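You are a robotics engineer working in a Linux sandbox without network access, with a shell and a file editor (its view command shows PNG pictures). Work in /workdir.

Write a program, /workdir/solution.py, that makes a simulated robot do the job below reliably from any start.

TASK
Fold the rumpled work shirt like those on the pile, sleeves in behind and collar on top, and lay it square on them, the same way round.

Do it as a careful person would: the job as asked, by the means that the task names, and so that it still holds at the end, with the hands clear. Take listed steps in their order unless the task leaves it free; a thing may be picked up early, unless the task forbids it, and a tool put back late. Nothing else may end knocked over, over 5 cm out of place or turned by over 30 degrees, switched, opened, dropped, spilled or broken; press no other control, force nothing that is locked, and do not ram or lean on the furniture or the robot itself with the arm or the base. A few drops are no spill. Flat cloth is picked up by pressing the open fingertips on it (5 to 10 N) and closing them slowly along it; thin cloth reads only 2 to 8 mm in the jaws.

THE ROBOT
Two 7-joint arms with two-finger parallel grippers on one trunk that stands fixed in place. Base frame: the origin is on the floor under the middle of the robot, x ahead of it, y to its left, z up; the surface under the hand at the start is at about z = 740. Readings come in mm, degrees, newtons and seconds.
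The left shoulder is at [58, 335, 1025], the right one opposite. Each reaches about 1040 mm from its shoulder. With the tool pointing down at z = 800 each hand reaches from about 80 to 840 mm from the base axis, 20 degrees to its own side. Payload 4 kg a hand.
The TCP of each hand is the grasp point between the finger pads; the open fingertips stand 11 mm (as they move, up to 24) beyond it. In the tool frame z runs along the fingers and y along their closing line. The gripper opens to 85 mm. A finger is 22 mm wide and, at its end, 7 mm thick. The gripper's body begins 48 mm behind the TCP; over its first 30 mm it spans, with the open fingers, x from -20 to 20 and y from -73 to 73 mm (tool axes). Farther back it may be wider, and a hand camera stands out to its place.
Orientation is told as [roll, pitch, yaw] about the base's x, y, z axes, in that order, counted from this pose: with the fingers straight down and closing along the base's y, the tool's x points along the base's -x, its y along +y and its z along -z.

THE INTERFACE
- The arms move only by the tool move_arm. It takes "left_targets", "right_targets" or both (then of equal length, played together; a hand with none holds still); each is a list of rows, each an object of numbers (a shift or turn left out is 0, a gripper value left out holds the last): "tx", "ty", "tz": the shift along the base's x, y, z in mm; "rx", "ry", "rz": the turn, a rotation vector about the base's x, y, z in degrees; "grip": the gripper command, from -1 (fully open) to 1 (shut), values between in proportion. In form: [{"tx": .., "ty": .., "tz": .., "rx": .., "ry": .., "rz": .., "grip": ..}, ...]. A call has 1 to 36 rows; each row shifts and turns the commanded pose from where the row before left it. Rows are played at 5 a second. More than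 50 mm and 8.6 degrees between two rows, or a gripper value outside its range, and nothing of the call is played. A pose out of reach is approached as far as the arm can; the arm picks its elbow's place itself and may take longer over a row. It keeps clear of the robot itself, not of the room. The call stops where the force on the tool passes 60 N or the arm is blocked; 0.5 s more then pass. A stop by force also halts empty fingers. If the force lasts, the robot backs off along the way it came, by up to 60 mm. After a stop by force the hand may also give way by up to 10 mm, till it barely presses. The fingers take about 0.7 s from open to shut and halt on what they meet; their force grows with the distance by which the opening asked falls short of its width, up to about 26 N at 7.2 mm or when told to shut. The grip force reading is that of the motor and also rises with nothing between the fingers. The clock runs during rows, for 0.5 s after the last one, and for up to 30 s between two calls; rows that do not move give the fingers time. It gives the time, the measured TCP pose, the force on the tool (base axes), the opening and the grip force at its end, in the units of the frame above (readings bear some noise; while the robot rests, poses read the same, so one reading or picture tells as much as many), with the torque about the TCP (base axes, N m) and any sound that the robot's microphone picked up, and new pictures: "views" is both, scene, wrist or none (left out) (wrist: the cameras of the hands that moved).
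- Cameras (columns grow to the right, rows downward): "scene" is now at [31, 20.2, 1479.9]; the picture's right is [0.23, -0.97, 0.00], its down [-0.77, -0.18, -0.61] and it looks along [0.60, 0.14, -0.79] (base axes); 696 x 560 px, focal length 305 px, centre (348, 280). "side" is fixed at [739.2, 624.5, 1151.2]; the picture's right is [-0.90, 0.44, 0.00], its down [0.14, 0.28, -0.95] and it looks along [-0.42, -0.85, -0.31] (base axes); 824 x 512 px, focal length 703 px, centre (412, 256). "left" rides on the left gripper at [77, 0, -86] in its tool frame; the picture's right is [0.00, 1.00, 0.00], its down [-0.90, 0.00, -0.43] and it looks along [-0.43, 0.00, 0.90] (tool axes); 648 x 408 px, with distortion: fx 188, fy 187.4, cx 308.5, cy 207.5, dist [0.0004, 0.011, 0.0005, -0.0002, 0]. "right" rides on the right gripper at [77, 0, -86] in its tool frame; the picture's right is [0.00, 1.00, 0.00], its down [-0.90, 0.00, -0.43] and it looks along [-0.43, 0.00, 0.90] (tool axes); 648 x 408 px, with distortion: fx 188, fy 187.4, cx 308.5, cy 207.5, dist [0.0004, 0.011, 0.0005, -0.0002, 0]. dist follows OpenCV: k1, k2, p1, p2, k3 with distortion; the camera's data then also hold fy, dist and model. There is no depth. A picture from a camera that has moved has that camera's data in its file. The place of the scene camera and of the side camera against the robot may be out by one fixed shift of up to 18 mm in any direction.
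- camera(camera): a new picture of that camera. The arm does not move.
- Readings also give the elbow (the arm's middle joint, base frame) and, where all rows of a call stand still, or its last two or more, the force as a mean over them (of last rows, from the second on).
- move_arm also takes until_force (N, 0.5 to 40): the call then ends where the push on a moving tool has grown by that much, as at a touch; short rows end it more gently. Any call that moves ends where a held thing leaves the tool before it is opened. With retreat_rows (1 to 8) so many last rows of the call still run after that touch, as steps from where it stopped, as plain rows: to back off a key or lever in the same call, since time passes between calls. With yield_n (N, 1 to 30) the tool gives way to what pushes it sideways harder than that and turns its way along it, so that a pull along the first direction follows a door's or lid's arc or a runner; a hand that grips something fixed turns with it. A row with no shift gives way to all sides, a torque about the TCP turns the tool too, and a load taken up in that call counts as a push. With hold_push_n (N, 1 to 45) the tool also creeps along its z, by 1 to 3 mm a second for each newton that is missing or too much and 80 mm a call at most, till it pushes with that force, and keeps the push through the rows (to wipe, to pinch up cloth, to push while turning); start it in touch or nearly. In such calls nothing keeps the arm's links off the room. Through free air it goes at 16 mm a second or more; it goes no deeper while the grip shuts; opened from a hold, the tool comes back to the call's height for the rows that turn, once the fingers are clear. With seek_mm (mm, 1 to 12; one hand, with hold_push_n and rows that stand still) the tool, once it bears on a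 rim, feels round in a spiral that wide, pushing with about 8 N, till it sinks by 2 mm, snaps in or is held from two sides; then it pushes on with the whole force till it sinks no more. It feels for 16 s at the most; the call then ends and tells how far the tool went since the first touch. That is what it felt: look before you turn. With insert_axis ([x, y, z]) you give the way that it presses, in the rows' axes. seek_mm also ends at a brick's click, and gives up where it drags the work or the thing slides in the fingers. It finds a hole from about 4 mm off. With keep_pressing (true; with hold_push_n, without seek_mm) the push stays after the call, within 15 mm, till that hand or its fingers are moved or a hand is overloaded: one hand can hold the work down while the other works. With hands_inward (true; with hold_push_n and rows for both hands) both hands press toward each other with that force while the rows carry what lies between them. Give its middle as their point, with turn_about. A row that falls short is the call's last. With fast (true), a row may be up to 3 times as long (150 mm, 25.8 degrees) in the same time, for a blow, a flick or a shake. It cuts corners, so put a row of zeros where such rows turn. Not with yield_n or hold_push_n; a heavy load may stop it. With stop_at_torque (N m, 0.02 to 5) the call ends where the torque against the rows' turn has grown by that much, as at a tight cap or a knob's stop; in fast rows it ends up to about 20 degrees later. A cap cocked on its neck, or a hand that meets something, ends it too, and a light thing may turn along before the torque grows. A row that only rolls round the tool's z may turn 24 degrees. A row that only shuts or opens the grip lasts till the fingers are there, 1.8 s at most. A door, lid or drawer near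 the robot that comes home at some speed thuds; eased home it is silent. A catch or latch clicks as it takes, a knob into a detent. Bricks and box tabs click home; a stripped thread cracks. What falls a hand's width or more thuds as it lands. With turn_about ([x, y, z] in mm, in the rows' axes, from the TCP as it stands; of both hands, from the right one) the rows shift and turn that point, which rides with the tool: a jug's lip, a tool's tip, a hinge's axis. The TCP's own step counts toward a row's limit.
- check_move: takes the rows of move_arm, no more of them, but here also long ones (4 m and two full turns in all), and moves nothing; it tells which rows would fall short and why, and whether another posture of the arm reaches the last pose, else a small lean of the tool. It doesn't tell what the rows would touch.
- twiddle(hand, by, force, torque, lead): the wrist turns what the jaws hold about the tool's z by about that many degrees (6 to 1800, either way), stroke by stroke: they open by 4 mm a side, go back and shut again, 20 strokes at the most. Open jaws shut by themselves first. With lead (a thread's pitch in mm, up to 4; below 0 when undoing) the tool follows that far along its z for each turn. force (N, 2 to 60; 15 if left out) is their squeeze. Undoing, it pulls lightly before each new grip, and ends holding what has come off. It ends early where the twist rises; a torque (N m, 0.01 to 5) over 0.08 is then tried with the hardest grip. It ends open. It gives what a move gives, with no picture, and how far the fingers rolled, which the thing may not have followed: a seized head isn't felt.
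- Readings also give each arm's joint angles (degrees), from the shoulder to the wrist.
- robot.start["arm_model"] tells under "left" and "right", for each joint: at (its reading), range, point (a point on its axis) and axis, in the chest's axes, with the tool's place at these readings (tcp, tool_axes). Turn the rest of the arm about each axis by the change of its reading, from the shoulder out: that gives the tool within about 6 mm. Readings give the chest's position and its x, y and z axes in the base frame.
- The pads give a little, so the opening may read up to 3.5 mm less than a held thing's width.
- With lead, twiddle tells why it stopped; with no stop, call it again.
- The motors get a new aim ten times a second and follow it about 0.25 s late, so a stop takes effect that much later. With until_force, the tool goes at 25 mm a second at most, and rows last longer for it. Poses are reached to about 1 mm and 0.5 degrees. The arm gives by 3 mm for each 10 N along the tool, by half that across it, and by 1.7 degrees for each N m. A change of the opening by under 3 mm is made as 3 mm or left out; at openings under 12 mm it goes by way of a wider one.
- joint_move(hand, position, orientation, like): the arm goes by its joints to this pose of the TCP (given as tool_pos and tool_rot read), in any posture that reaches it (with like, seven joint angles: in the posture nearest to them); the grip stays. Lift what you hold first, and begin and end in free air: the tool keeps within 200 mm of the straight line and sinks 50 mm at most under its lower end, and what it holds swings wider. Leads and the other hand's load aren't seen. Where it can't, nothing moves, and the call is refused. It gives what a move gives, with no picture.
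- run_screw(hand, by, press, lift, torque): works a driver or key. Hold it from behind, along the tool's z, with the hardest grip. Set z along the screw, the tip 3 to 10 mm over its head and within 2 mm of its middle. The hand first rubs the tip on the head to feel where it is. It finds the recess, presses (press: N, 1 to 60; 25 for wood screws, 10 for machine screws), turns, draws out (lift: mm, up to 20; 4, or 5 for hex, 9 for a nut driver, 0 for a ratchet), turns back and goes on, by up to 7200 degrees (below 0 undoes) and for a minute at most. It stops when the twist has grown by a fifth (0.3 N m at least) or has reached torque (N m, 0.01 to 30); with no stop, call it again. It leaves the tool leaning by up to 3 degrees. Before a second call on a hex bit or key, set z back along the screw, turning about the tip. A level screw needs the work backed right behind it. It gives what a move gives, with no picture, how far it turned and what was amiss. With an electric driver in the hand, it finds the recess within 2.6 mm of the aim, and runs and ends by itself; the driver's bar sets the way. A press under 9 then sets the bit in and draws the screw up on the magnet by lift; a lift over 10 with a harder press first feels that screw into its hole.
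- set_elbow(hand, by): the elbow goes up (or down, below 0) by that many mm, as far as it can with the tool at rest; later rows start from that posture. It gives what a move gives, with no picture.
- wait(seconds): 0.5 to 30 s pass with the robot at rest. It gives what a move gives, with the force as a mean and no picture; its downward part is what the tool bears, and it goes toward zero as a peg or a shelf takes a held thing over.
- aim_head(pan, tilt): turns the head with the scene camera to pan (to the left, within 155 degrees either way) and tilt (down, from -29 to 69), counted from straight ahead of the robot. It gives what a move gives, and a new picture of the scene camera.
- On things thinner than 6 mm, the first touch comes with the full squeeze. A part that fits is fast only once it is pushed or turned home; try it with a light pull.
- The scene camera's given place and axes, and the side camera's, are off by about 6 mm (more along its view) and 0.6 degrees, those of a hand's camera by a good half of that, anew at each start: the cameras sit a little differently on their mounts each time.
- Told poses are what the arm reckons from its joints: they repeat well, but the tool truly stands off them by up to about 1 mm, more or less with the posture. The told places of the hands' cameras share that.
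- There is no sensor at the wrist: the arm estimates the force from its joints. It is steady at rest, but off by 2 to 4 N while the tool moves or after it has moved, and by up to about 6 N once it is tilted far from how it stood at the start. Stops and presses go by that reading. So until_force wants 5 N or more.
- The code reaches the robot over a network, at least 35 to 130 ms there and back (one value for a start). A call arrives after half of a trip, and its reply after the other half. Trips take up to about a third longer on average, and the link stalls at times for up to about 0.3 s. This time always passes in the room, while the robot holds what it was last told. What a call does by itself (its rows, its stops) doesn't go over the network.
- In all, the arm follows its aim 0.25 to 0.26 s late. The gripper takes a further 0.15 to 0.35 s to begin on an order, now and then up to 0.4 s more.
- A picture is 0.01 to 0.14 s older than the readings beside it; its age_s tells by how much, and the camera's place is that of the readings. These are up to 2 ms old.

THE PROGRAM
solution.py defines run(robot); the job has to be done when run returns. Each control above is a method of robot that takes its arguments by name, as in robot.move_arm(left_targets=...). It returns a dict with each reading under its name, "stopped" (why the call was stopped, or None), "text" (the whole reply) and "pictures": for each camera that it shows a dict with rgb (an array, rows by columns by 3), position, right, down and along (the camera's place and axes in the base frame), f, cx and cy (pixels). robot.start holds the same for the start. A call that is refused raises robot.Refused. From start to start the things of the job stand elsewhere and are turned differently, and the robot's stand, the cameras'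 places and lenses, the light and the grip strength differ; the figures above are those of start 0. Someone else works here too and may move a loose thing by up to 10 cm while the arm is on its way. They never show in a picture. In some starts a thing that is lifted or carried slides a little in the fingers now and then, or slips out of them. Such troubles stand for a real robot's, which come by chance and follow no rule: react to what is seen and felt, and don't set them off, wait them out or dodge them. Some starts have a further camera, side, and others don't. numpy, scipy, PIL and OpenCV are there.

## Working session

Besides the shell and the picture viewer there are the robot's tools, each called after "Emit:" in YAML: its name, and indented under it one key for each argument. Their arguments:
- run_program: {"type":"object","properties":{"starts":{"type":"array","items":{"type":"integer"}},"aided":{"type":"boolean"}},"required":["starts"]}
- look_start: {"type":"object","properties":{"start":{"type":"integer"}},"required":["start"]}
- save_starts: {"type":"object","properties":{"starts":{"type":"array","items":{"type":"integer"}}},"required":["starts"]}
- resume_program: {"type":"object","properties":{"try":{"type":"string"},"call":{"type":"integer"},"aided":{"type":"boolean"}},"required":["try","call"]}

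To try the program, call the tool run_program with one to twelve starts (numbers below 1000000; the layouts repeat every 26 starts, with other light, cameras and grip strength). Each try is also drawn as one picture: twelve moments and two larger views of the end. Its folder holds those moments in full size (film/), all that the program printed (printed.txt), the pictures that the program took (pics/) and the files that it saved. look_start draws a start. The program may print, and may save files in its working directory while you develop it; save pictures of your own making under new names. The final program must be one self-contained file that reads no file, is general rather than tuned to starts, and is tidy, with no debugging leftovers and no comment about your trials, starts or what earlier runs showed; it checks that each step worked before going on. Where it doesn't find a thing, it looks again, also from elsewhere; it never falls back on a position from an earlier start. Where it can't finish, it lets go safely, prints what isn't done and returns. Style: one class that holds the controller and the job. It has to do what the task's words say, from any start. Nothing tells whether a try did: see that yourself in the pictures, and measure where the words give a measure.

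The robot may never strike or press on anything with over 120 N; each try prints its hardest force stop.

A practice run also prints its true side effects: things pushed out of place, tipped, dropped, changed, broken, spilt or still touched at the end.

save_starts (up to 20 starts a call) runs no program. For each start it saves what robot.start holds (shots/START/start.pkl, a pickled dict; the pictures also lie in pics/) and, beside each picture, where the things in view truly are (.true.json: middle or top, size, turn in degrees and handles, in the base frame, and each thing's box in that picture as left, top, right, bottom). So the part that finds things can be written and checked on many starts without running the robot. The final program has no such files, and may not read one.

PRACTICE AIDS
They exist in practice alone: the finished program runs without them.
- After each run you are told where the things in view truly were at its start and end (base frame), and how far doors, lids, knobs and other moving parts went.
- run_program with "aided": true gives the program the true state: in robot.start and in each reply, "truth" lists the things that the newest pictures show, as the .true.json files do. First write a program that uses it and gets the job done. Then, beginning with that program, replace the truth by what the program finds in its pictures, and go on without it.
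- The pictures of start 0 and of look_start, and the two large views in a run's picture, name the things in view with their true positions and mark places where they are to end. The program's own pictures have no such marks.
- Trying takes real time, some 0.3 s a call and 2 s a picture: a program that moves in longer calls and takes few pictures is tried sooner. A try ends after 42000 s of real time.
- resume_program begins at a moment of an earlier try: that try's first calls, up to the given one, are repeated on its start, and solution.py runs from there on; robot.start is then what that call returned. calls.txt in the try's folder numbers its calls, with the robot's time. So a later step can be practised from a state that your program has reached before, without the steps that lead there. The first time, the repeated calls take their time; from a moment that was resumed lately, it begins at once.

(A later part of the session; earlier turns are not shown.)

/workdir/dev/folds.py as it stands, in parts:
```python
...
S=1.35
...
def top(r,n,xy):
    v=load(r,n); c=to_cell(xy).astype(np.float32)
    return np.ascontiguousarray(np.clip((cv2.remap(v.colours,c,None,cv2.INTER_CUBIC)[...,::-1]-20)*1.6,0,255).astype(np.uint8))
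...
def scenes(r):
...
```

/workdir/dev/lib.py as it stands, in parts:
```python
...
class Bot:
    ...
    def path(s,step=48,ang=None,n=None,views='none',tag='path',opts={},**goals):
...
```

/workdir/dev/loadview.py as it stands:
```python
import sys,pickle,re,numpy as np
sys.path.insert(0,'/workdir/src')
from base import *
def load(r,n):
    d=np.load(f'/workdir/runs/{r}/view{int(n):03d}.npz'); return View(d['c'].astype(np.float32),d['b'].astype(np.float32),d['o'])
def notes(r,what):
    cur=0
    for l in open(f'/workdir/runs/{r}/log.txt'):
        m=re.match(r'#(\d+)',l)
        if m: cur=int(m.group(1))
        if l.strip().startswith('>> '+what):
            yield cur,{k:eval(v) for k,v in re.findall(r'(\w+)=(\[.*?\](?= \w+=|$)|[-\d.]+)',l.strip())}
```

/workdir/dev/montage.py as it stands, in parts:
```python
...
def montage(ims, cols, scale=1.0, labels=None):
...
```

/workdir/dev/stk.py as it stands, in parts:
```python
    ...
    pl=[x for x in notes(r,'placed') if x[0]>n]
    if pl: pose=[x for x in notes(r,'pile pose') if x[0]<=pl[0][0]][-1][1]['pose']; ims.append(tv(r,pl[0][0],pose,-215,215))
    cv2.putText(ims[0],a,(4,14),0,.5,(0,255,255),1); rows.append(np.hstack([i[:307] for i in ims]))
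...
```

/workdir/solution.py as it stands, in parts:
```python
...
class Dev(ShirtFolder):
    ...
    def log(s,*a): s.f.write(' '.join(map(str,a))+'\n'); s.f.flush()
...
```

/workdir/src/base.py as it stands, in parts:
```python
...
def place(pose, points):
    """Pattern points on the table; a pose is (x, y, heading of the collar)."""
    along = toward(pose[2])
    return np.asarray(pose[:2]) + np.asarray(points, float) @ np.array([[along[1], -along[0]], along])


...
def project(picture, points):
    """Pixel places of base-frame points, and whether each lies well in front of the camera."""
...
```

View /workdir/view/h.png

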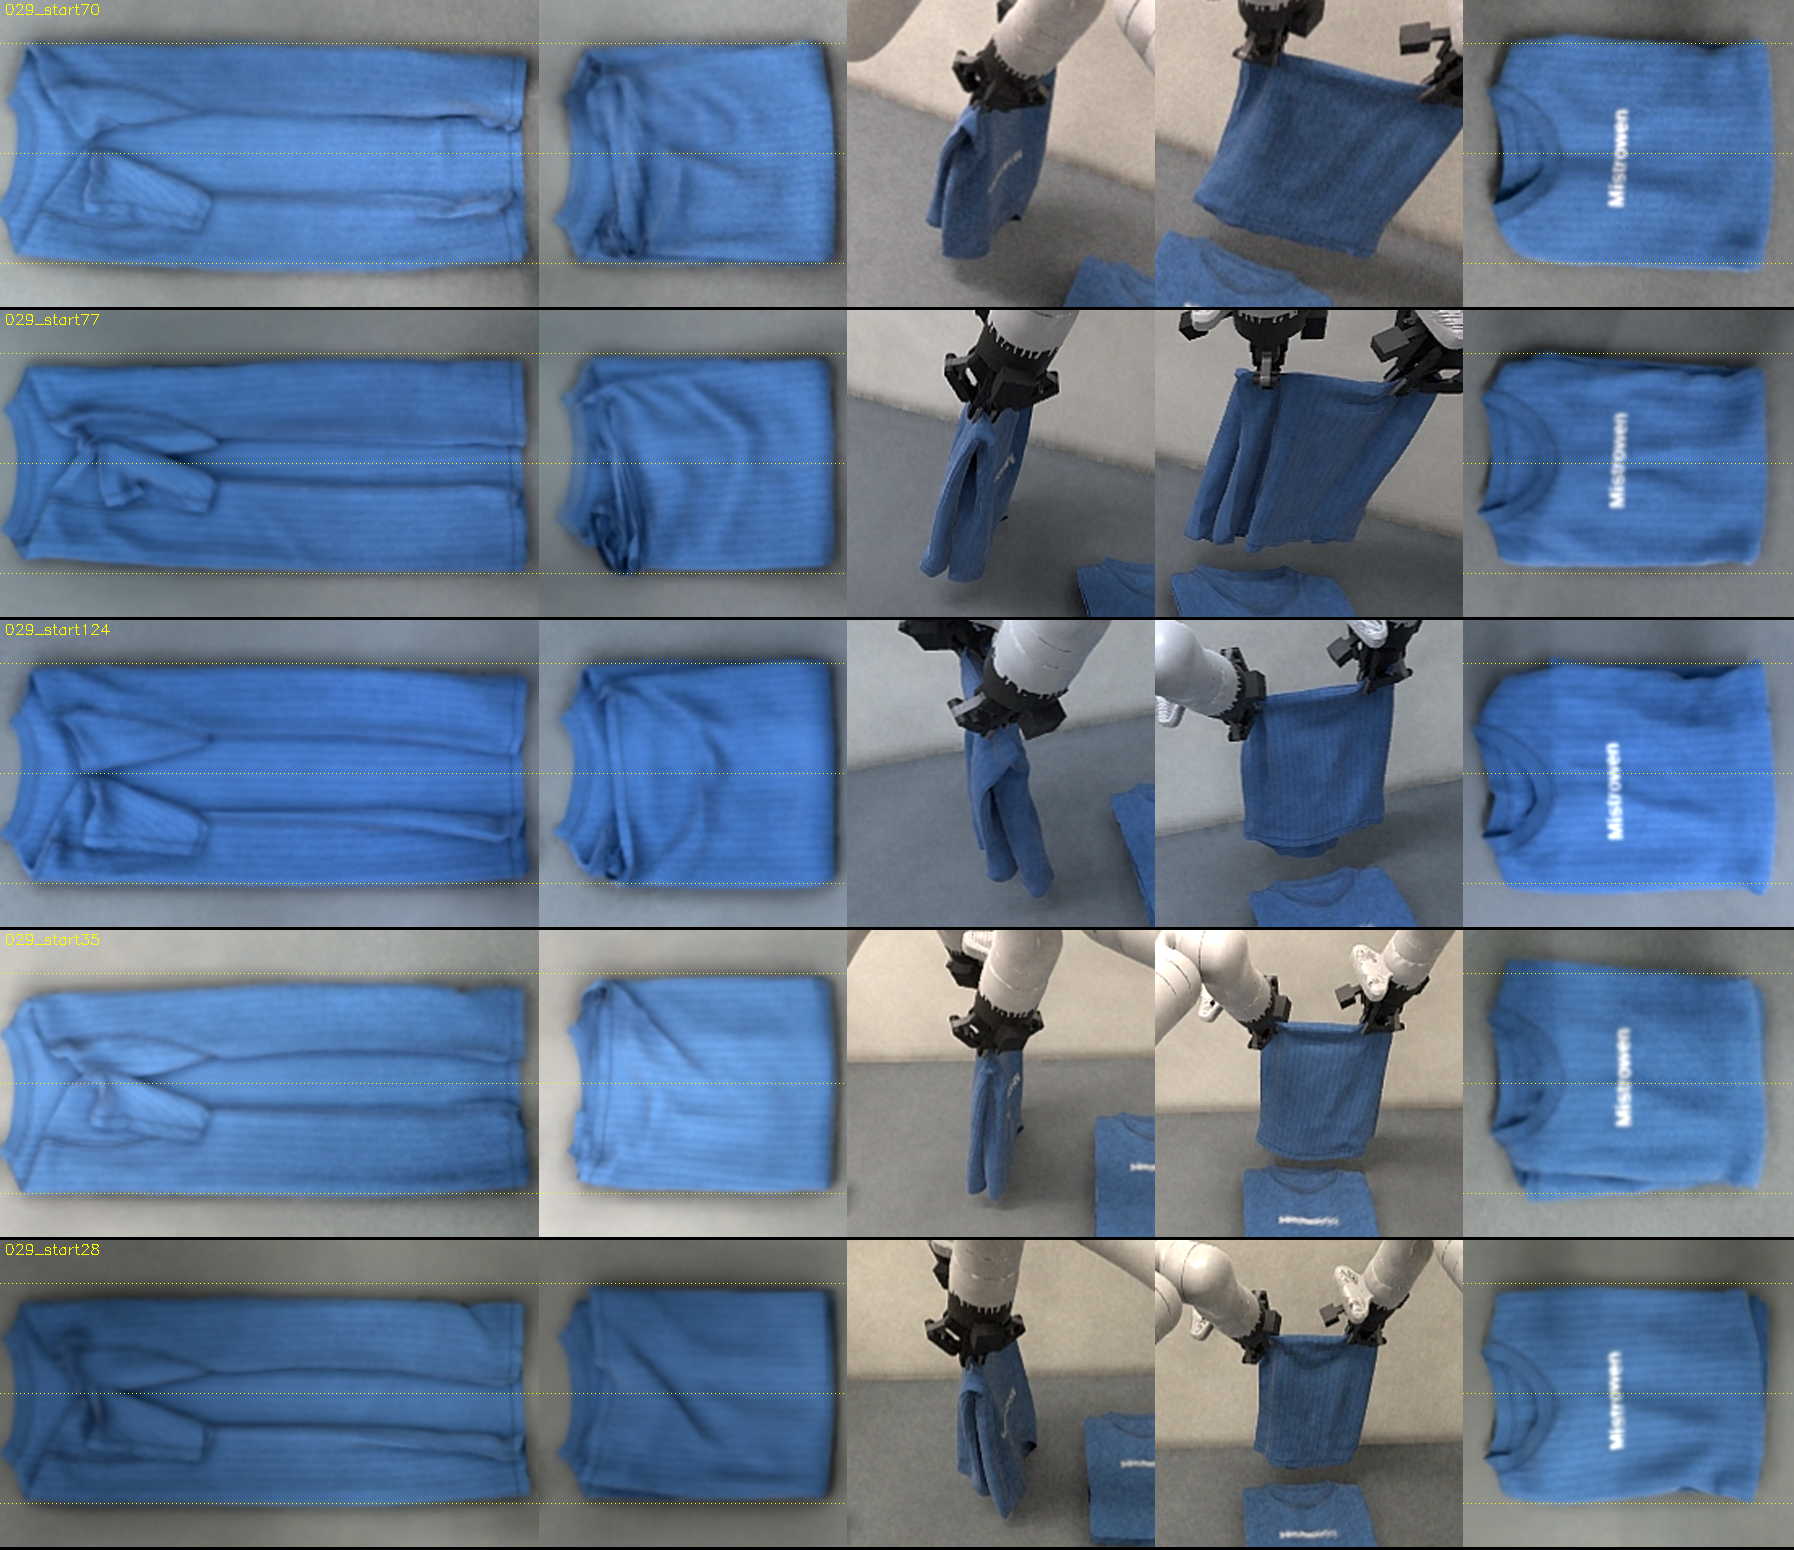

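```bash
cd /workdir; cat dev/ends.py; python dev/ends.py 029_start70 029_start77 029_start124 029_start35 029_start28
```

```text
# ends.py RUN... : last film frame zoomed on the pile, and last right-hand pictures
import sys,glob,cv2,numpy as np,os
rows=[]
for r in sys.argv[1:]:
    f=sorted(glob.glob(f'/workdir/runs/{r}/film/*.png'))[-1]; im=cv2.imread(f)
    b=cv2.GaussianBlur(im.astype(np.float32),(0,0),1.5); m=(np.log((b[...,0]+6)/(b[...,2]+6))>0.45).astype(np.uint8)
    n,l,st,c=cv2.connectedComponentsWithStats(m); k=1+st[1:,4].argmax(); x,y,w,h=st[k,:4]; s=int(max(w,h)*1.15)
    a=cv2.resize(cv2.getRectSubPix(im,(s,s),(x+w/2,y+h/2)),(440,440),interpolation=cv2.INTER_CUBIC); ims=[np.clip(a*1.35,0,255).astype(np.uint8)]
    for f in sorted(glob.glob(f'/workdir/runs/{r}/pics/*_right.png'))[-2:]:
        im=cv2.imread(f)[:260]; b=cv2.GaussianBlur(im.astype(np.float32),(0,0),1.5); m=(np.log((b[...,0]+6)/(b[...,2]+6))>0.45).astype(np.uint8)
        n,l,st,c=cv2.connectedComponentsWithStats(m)
        if n<2: continue
        k=1+st[1:,4].argmax(); x,y,w,h=st[k,:4]; s=int(max(w,h)*1.1)
        ims.append(cv2.resize(cv2.getRectSubPix(im,(s,s),(x+w/2,y+h/2)),(440,440),interpolation=cv2.INTER_CUBIC))
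    cv2.putText(ims[0],r,(4,14),0,.5,(0,255,255),1); rows.append(np.vstack(ims))
H=max(x.shape[0] for x in rows); cv2.imwrite('/workdir/view/h.png',np.hstack([np.pad(x,((0,H-x.shape[0]),(0,3),(0,0))) for x in rows]))
```

View /workdir/view/h.png

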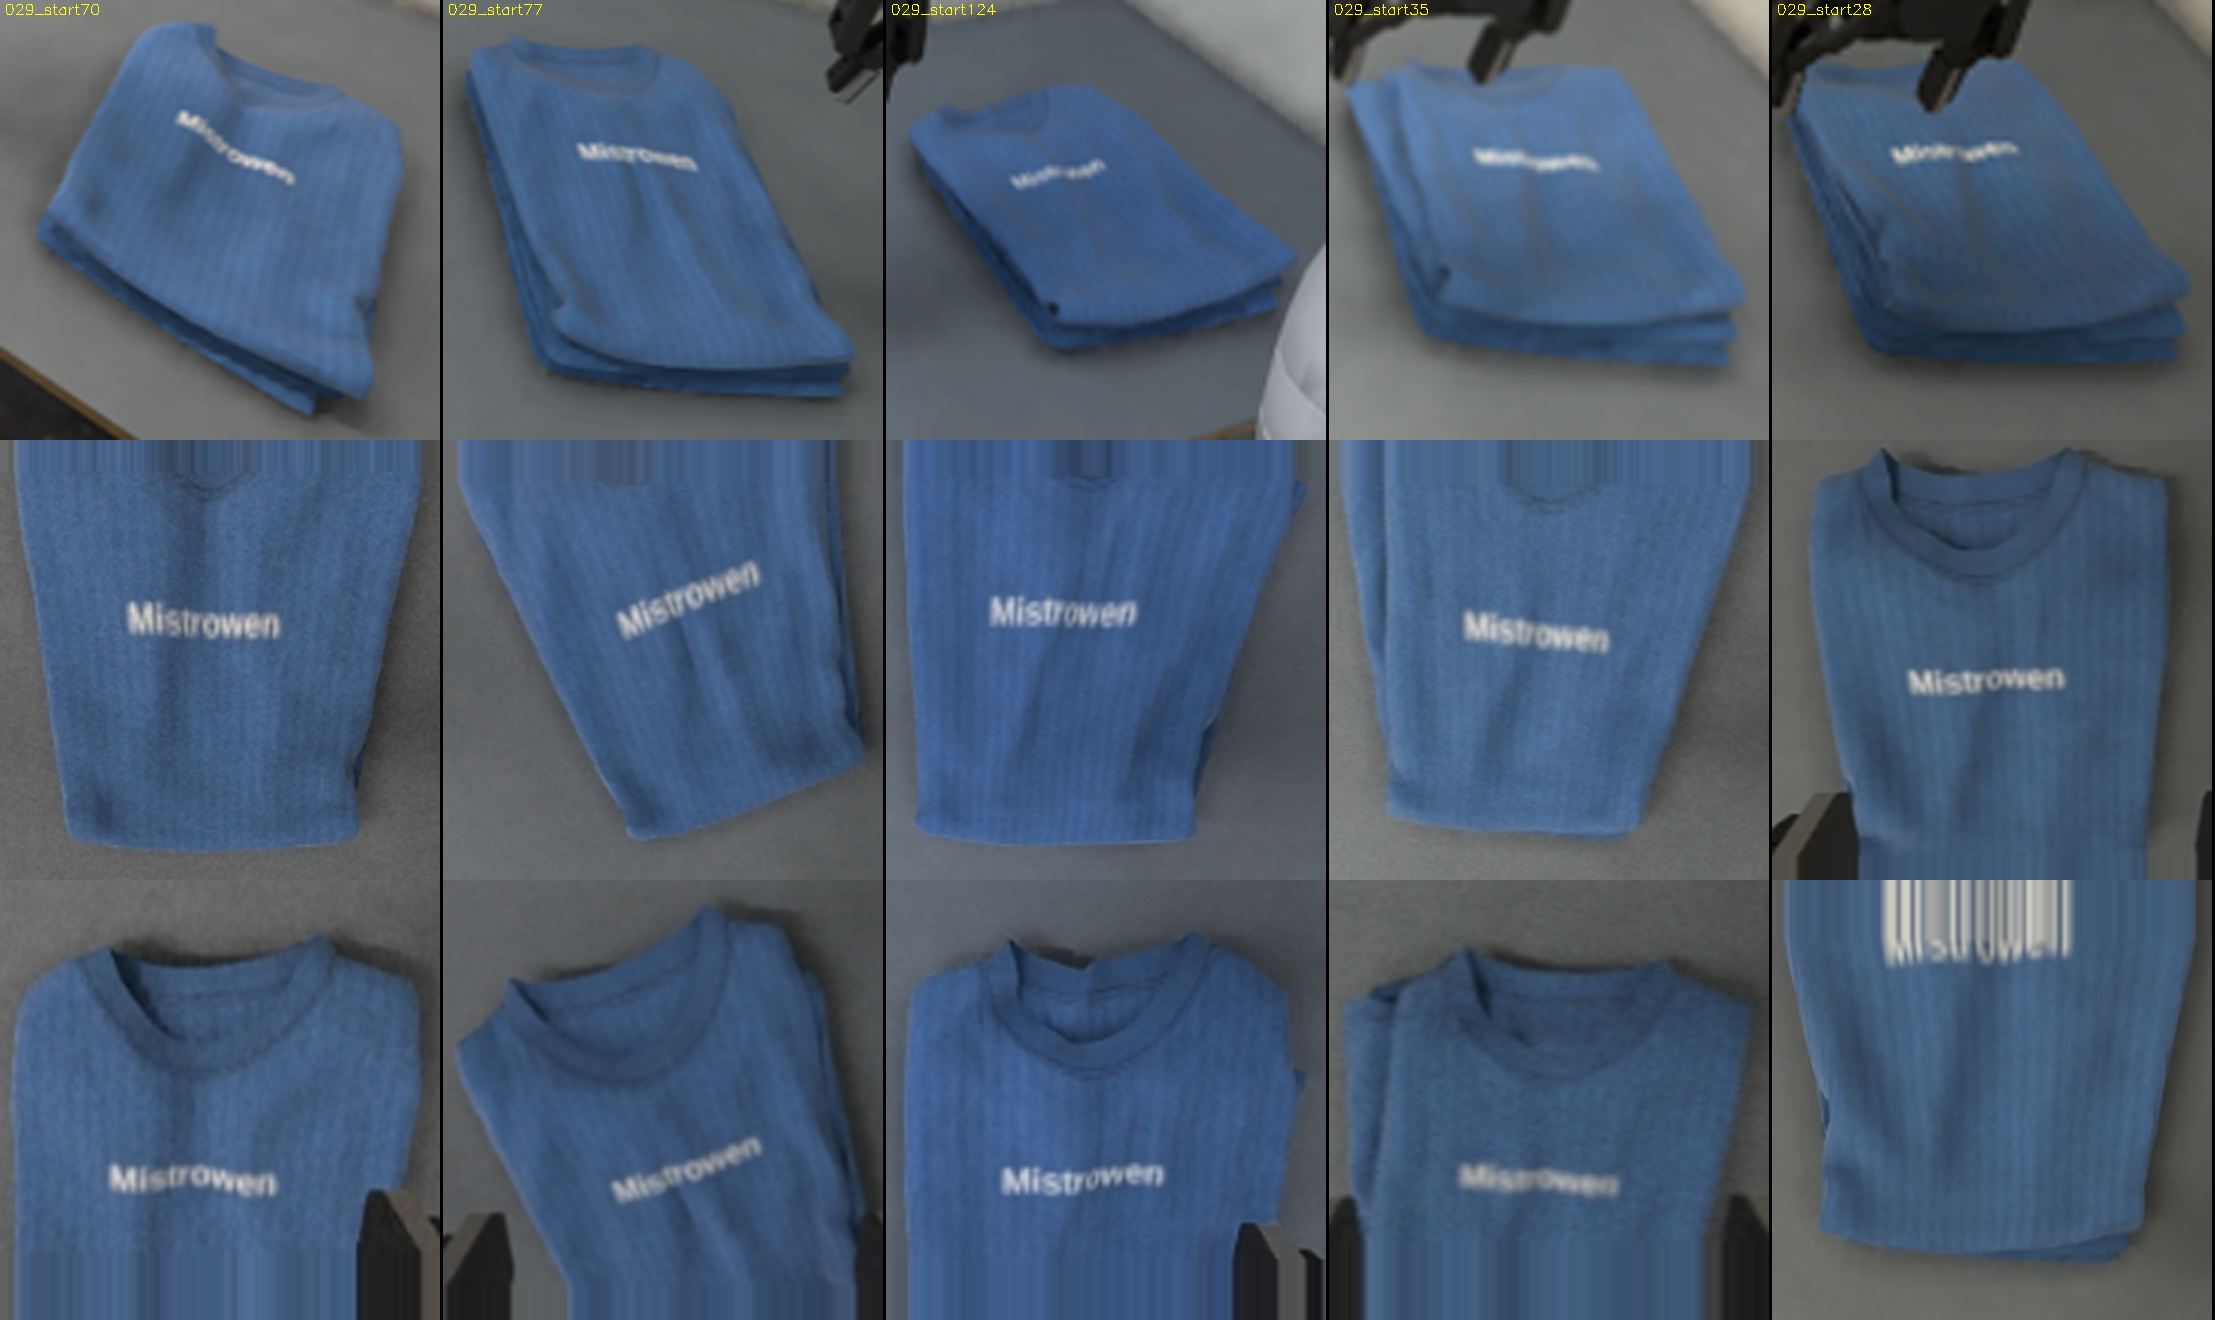

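```bash
cd /workdir; cat src/devbot.py; ls runs/029_start35 runs/029_start35/pics | head -30; f=$(ls runs/029_start35/pics/*true* 2>/dev/null | tail -1); echo $f; cat $f | head -c 2500
```

```text
import sys,os,time,pickle,traceback; sys.path.insert(0,'/workdir/src')
import base
from base import *
def rnd(v):
    try: return np.round(np.array(v,float),3 if np.abs(np.array(v,float)).max()<1 else 1).tolist()
    except Exception: return v
class Quit(Exception): pass
class Dev(ShirtFolder):
    limit=6000
    def __init__(s,robot):
        super().__init__(robot); s.f=open('log.txt','a'); s.n=0; s.t0=time.time(); s.truth=robot.start.get('truth'); base.print=lambda *a:s.log('PRINT',*a)
    def log(s,*a): print(*a,file=s.f,flush=True)
    def note(s,what,**k): s.log('   >>',what,*[f'{a}={rnd(b)}' for a,b in k.items()])
    def call(s,control,**k):
        if time.time()-s.t0>s.limit: s.log('QUIT'); raise Quit()
        r=super().call(control,**k); s.n+=1; st=s.state
        who=[x.name for x in traceback.extract_stack()[::-1]]; who=[w for w in who if w not in('play','glide','carry','call')][:2]
        rows=len(k.get('left_targets') or k.get('right_targets') or [])
        lean=lambda h:int(np.degrees(np.arccos(min(1,s.orientation(h).apply(UP)[2]))))
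        s.log(f"#{s.n} [{st['t']:.1f}|{time.time()-s.t0:.0f}] {'<'.join(who)}({rows})",*[f"{h[0].upper()}{s.tip(h).round().astype(int).tolist()} w{st[h+'_width']} t{lean(h)} F{int(np.linalg.norm(st[h+'_wrist_force']))} j3,7:{int(st[h+'_joint angles'][2])},{int(st[h+'_joint angles'][6])}" for h in HANDS],r.get('stopped') or '',*[l[:200] for l in r.get('text','').split('\n') if 'reach' in l or 'sound' in l or 'CLOSE' in l])
        if r.get('truth') and r.get('pictures'): s.truth=r['truth']
        return r
    def dump(s,v):
        np.savez_compressed(f'view{s.n:03d}.npz',c=np.clip(v.colours,0,255).astype(np.uint8),b=v.blue.astype(np.float16),o=v.outline)
        pickle.dump({k:x for k,x in s.__dict__.items() if k in('edge','middle','axis','room','pile','yaw','pile_home','bias','lays')},open(f'state{s.n:03d}.pkl','wb'))
        for t in s.truth or []:
            if 'rumpled' in t['name']: s.log('     T',np.array(t['own_corners']).astype(int).tolist(),'neck',np.array(t['neck']).astype(int).tolist(),t['lies_open'],t['top_z'])
    def carry(s,ways,**k):
        k.setdefault('views','scene'); return super().carry(ways,**k)
    def survey(s,*a):
        v=super().survey(*a); s.dump(v); return v
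    def view_pile(s,*a):
        v=super().view_pile(*a); s.note('pile',pose=s.pile,true=[t['centre']+[t['yaw']+90] for t in s.truth or [] if 'folded' in t['name']])
        if s.on_pile: s.dump(v); s.true()
        return v
    def prepare(b):
        super().prepare(); b.note('ws',edge=b.edge,middle=b.middle,room=b.room)
        b.call('aim_head',pan=heading([550,b.middle-100]),tilt=42)
    def true(b):
        for t in b.truth or []:
            if 'rumpled' in t['name'] and any('folded' in q['name'] for q in b.truth):
                P=max([q for q in b.truth if 'folded' in q['name']],key=lambda q:q['centre'][2]); P=np.array(P['centre'][:2]+[P['yaw']+90])
                b.note('true',corners=unplace(P,np.array(t['corners'])[:,:2]),centre=unplace(P,t['centre'][:2]),neck=unplace(P,t['neck'][:2]),own=unplace(P,np.array(t['own_corners'])[:,:2]),top=t['top_z']-779)
runs/029_start35:
calls.txt
film
film.png
log.txt
pics
printed.txt
solution.py
state017.pkl
state030.pkl
state045.pkl
state054.pkl
state068.pkl
state078.pkl
state088.pkl
state114.pkl
state121.pkl
state130.pkl
view017.npz
view030.npz
view045.npz
view054.npz
view068.npz
view078.npz
view088.npz
view114.npz
view121.npz
view130.npz

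runs/029_start35/pics:
```

```bash
cd /workdir; grep -n "fold_hem\|release<fold_hem" runs/029_start70/log.txt runs/029_start77/log.txt runs/029_start35/log.txt | cut -c1-260; cat dev/carry.py | head -30
```

```text
runs/029_start70/log.txt:121:#96 [224.3|2831] fold_hem<fold_and_stack(9) L[780, -138, 810] w2.3 t27 F2 j3,7:10,-29 R[552, -144, 811] w2.3 t12 F1 j3,7:-1,9 
runs/029_start70/log.txt:122:#97 [228.7|2976] fold_hem<fold_and_stack(15) L[776, 451, 778] w2.3 t2 F1 j3,7:10,12 R[548, 445, 778] w2.3 t40 F3 j3,7:5,-23 
runs/029_start70/log.txt:123:#98 [230.9|3036] release<fold_hem(5) L[782, 479, 868] w32.3 t8 F2 j3,7:10,13 R[542, 473, 867] w31.7 t43 F3 j3,7:5,-25 
runs/029_start77/log.txt:116:#85 [216.4|3034] fold_hem<fold_and_stack(9) L[724, -284, 809] w3.6 t36 F1 j3,7:0,-42 R[493, -284, 810] w3.2 t3 F2 j3,7:-8,15 
runs/029_start77/log.txt:117:#86 [220.5|3190] fold_hem<fold_and_stack(14) L[731, 296, 778] w3.6 t0 F1 j3,7:0,-2 R[499, 294, 778] w3.2 t30 F1 j3,7:-2,-28 
runs/029_start77/log.txt:118:#87 [223.8|3275] release<fold_hem(5) L[736, 325, 867] w31.6 t0 F1 j3,7:0,0 R[493, 323, 868] w32.0 t38 F1 j3,7:-1,-30 
runs/029_start35/log.txt:114:#83 [208.3|2684] fold_hem<fold_and_stack(3) L[587, -303, 810] w4.0 t37 F1 j3,7:-12,-23 R[807, -300, 811] w2.9 t8 F3 j3,7:6,0 
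runs/029_start35/log.txt:115:#84 [212.6|2833] fold_hem<fold_and_stack(18) L[594, 290, 779] w4.0 t13 F1 j3,7:-22,13 R[813, 293, 779] w2.9 t75 F4 j3,7:-14,-25 
runs/029_start35/log.txt:116:#85 [215.1|2928] release<fold_hem(5) L[588, 318, 868] w32.0 t12 F1 j3,7:-29,22 R[820, 320, 867] w31.7 t81 F1 j3,7:-16,-26 
# carry.py RUN... : scene pictures of the three stack moments, zoomed
import sys; sys.path.insert(0,'/workdir/dev')
from folds import *
rows=[]
for a in sys.argv[1:]:
    r,_,i=a.partition('/'); i=int(i or -1); sc=scenes(r); S=sorted(glob.glob(f'/workdir/runs/{r}/pics/*_scene.png'))[1:]
    n,k=list(notes(r,'stack'))[i]; ims=[]
    tips={int(m.group(1)):(np.array(eval(m.group(2)))+eval(m.group(3)))/2 for m in (re.match(r'#(\d+).*L\[(.*?)\].*R\[(.*?)\]',l) for l in open(f'/workdir/runs/{r}/log.txt')) if m}
    cs=[x for x in sc if x>n and sc[x][1]=='stack'][:3]
    for q,c in enumerate(cs):
        f=S[sc[c][0]]; j=json.load(open(f[:-4]+'.json')); pic={q:np.array(j[q],float) for q in('position','right','down','along')}; pic.update(f=j['f'],cx=j['cx'],cy=j['cy'])
        u,v,_=project(pic,(tips[c]-([0,0,130] if q<2 else [-120,0,0]))[None]); im=cv2.getRectSubPix(cv2.imread(f),(170,170),(float(u[0]),float(v[0]))); ims.append(cv2.resize(np.clip(im*1.5,0,255).astype(np.uint8),(370,370),interpolation=cv2.INTER_CUBIC))
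    cv2.putText(ims[0],a,(4,14),0,.5,(0,0,255),1); rows.append(np.vstack(ims))
H=max(x.shape[0] for x in rows); cv2.imwrite('/workdir/view/h.png',np.hstack([np.pad(x,((0,H-x.shape[0]),(0,3),(0,0))) for x in rows]))
```

```bash
cd /workdir; cat > dev/hem.py <<'E'
# hem.py RUN... : scene pictures of the hem fold and the package
import sys; sys.path.insert(0,'/workdir/dev')
from folds import *
rows=[]
for a in sys.argv[1:]:
    r,_,i=a.partition('/'); i=int(i or -1); sc=scenes(r); S=sorted(glob.glob(f'/workdir/runs/{r}/pics/*_scene.png'))[1:]
    n,k=list(notes(r,'package'))[i]; ims=[]
    tips={int(m.group(1)):(np.array(eval(m.group(2)))+eval(m.group(3)))/2 for m in (re.match(r'#(\d+).*L\[(.*?)\].*R\[(.*?)\]',l) for l in open(f'/workdir/runs/{r}/log.txt')) if m}
    cs=[x for x in sc if x<n and sc[x][1]=='fold_hem'][-2:]
    for q,c in enumerate(cs):
        f=S[sc[c][0]]; j=json.load(open(f[:-4]+'.json')); pic={q:np.array(j[q],float) for q in('position','right','down','along')}; pic.update(f=j['f'],cx=j['cx'],cy=j['cy'])
        u,v,_=project(pic,(tips[c]+[0,60*(1-2*q),-20])[None]); im=cv2.getRectSubPix(cv2.imread(f),(170,170),(float(u[0]),float(v[0]))); ims.append(cv2.resize(np.clip(im*1.5,0,255).astype(np.uint8),(420,420),interpolation=cv2.INTER_CUBIC))
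    A,B=np.meshgrid(np.arange(210,-210,-1.),np.arange(400,-20,-1.),indexing='ij'); xy=place(np.array(k['pose']),np.dstack([A,B]).reshape(-1,2)).reshape(A.shape+(2,))
    ims.append(top(r,n,xy))
    cv2.putText(ims[0],a,(4,14),0,.5,(0,0,255),1); rows.append(np.vstack(ims))
H=max(x.shape[0] for x in rows); cv2.imwrite('/workdir/view/h.png',np.hstack([np.pad(x,((0,H-x.shape[0]),(0,3),(0,0))) for x in rows]))
E
python dev/hem.py 029_start70 029_start77 029_start124 029_start35 029_start28; sed -n 112,124p runs/029_start70/log.txt | cut -c1-200;  sed -n 108,118p runs/029_start77/log.txt | cut -c1-200
```

```text
#90 [210.5|2649] raise_elbows<scan(0) L[475, 684, 1075] w85.1 t0 F1 j3,7:17,46 R[475, 263, 1075] w85.1 t19 F2 j3,7:28,-47  right hand out of reach, approached as far as the arm can: row 1
     T [[699, 136, 759], [620, 143, 767], [613, 692, 761], [738, 685, 745]] neck [661, 784, 742] 0.55 777.0
   >> sides held=[[-321.1, 550.3], [-229.4, 15.3]] stops=[-37.5, -92.2] pose=[672.0, 122.7, 91.0] error=[6.8, 3.7] edges=[[-141.4, 126.8], [-149.5, 136.7], [-148.9, 139.3], [-146.2, 139.9], [-138.2, 1
   >> FAULTS []
#91 [212.8|2654] approach<pinch(2) L[475, 684, 1076] w52.5 t0 F2 j3,7:17,45 R[474, 264, 1075] w52.1 t19 F2 j3,7:7,-22 
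#92 [213.7|2656] raise_elbows<approach(0) L[475, 684, 1076] w52.5 t0 F2 j3,7:17,45 R[474, 264, 1075] w52.1 t19 F2 j3,7:7,-22  left hand out of reach, approached as far as the arm can: row 1
#93 [217.1|2663] approach<pinch(8) L[763, 124, 848] w52.5 t9 F1 j3,7:14,-17 R[515, 95, 841] w52.1 t26 F1 j3,7:5,-9 
#94 [218.0|2664] raise_elbows<approach(0) L[763, 124, 847] w52.5 t9 F2 j3,7:14,-16 R[515, 95, 840] w52.1 t26 F1 j3,7:5,-9  left hand out of reach, approached as far as the arm can: row 1
#95 [221.2|2740] pinch<take(6) L[778, 130, 763] w2.3 t10 F4 j3,7:14,-17 R[550, 125, 765] w2.3 t26 F1 j3,7:4,-9 
#96 [224.3|2831] fold_hem<fold_and_stack(9) L[780, -138, 810] w2.3 t27 F2 j3,7:10,-29 R[552, -144, 811] w2.3 t12 F1 j3,7:-1,9 
#97 [228.7|2976] fold_hem<fold_and_stack(15) L[776, 451, 778] w2.3 t2 F1 j3,7:10,12 R[548, 445, 778] w2.3 t40 F3 j3,7:5,-23 
#98 [230.9|3036] release<fold_hem(5) L[782, 479, 868] w32.3 t8 F2 j3,7:10,13 R[542, 473, 867] w31.7 t43 F3 j3,7:5,-25 
#99 [233.6|3047] scan<survey(4) L[709, 684, 1076] w85.1 t21 F0 j3,7:10,31 R[709, 264, 1075] w85.1 t44 F3 j3,7:9,-38 
   >> watch off=[1.6, 13.5, 0.3] cost=2.7
     T [[651, -11, 756], [580, 1, 756], [593, 545, 759], [672, 555, 745]] neck [614, 657, 742] 0.51 787.0
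   >> sides held=[[-324.2, 538.1], [-229.5, 7.7]] stops=[-44.3, -87.6] pose=[614.0, -5.3, 89.2] error=[-12.9, -2.0] edges=[[-138.7, 133.5], [-138.2, 135.8], [-136.4, 133.8], [-132.5, 125.6], [-124.2, 
   >> FAULTS []
#81 [206.1|2834] approach<pinch(2) L[425, 542, 1074] w52.4 t0 F0 j3,7:8,33 R[423, 123, 1076] w52.4 t0 F3 j3,7:-9,-24 
#82 [206.9|2835] raise_elbows<approach(0) L[425, 542, 1074] w52.4 t0 F0 j3,7:8,33 R[423, 123, 1076] w52.4 t0 F3 j3,7:-9,-24  right hand out of reach, approached as far as the arm can: row 1
#83 [209.6|2840] approach<pinch(8) L[710, -6, 849] w52.4 t10 F2 j3,7:3,-31 R[476, -18, 845] w52.4 t15 F1 j3,7:-9,-10 
#84 [213.9|2961] pinch<take(6) L[727, 4, 762] w4.4 t10 F3 j3,7:3,-30 R[496, 0, 764] w3.2 t15 F2 j3,7:-7,-11 
#85 [216.4|3034] fold_hem<fold_and_stack(9) L[724, -284, 809] w3.6 t36 F1 j3,7:0,-42 R[493, -284, 810] w3.2 t3 F2 j3,7:-8,15 
#86 [220.5|3190] fold_hem<fold_and_stack(14) L[731, 296, 778] w3.6 t0 F1 j3,7:0,-2 R[499, 294, 778] w3.2 t30 F1 j3,7:-2,-28 
#87 [223.8|3275] release<fold_hem(5) L[736, 325, 867] w31.6 t0 F1 j3,7:0,0 R[493, 323, 868] w32.0 t38 F1 j3,7:-1,-30 
```

View /workdir/view/h.png

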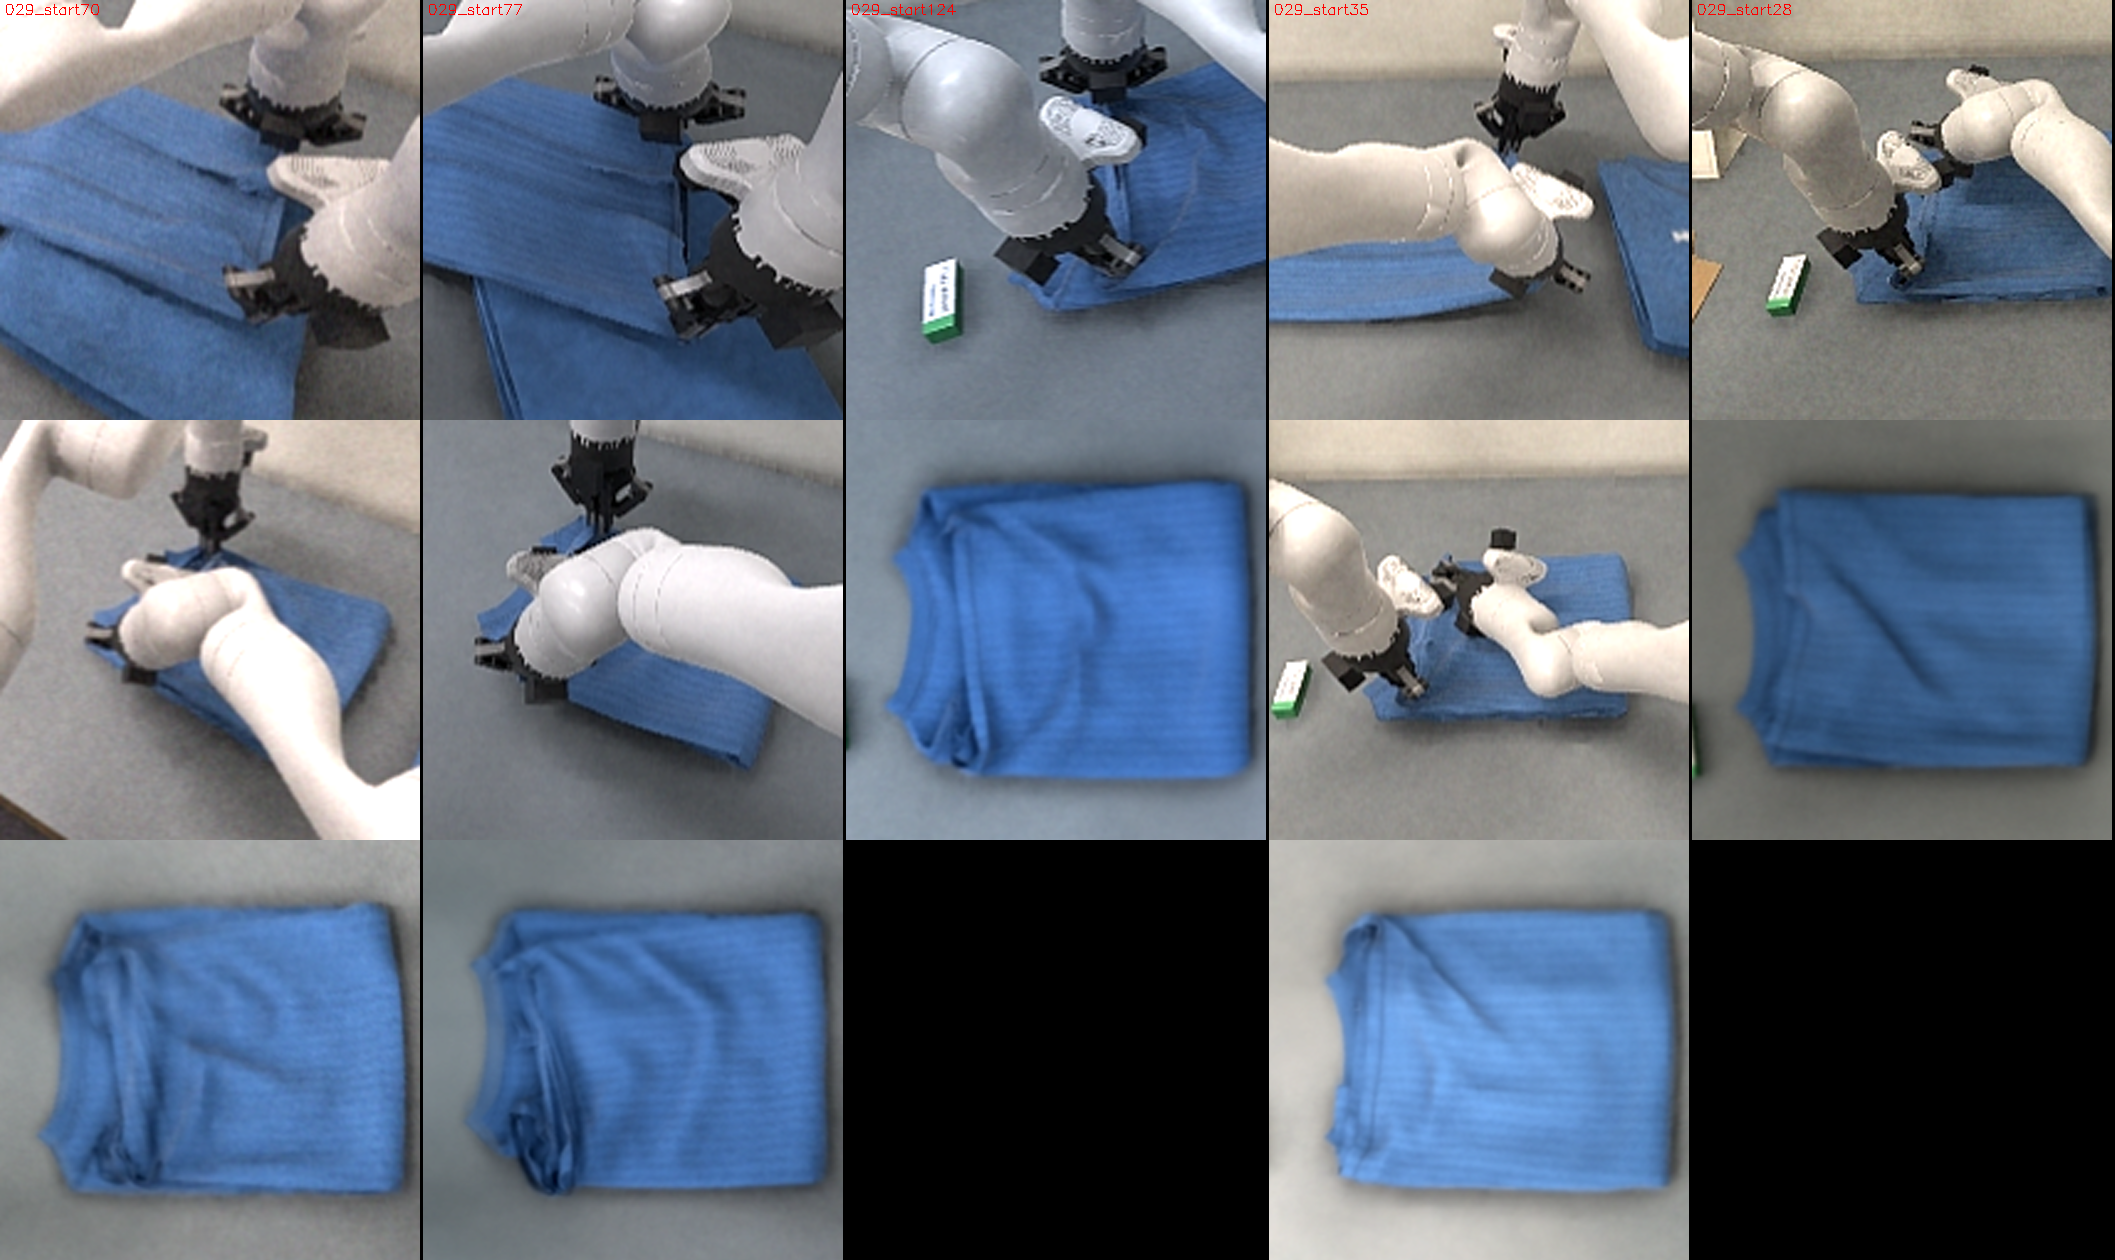

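```bash
cd /workdir; cat > dev/tops.py <<'E'
# tops.py RUN... : top views of the placed shirt in the pile's frame
import sys; sys.path.insert(0,'/workdir/dev')
from folds import *
ims=[]
for a in sys.argv[1:]:
  r=a
  for n,k in notes(r,'placed'):
    pose=[x for x in notes(r,'pile pose') if x[0]<=n][-1][1]['pose']
    B,A=np.meshgrid(np.arange(215,-215,-1.),np.arange(-185,185,1.),indexing='ij'); xy=place(np.array(pose),np.dstack([A,B]).reshape(-1,2)).reshape(A.shape+(2,))
    o=top(r,n,xy)
    for c in(143,0,-143): o[::4,int(185+c)]=(0,255,255)
    for c in(186,-186): o[int(215+c),::4]=(0,255,255)
    cv2.putText(o,f'{r} {n}',(4,14),0,.5,(0,0,255),1); ims.append(o)
cv2.imwrite('/workdir/view/h.png',montage(ims,5))
E
python dev/tops.py 027_start1 027_start11 027_start20 027_start25 027_start3 028_start18 028_start21 028_start22 028_start25 028_start8 029_start70 029_start77 029_start124 029_start35 029_start28; cat runs/025_start*/printed.txt | cut -c1-200
```

```text
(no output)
```

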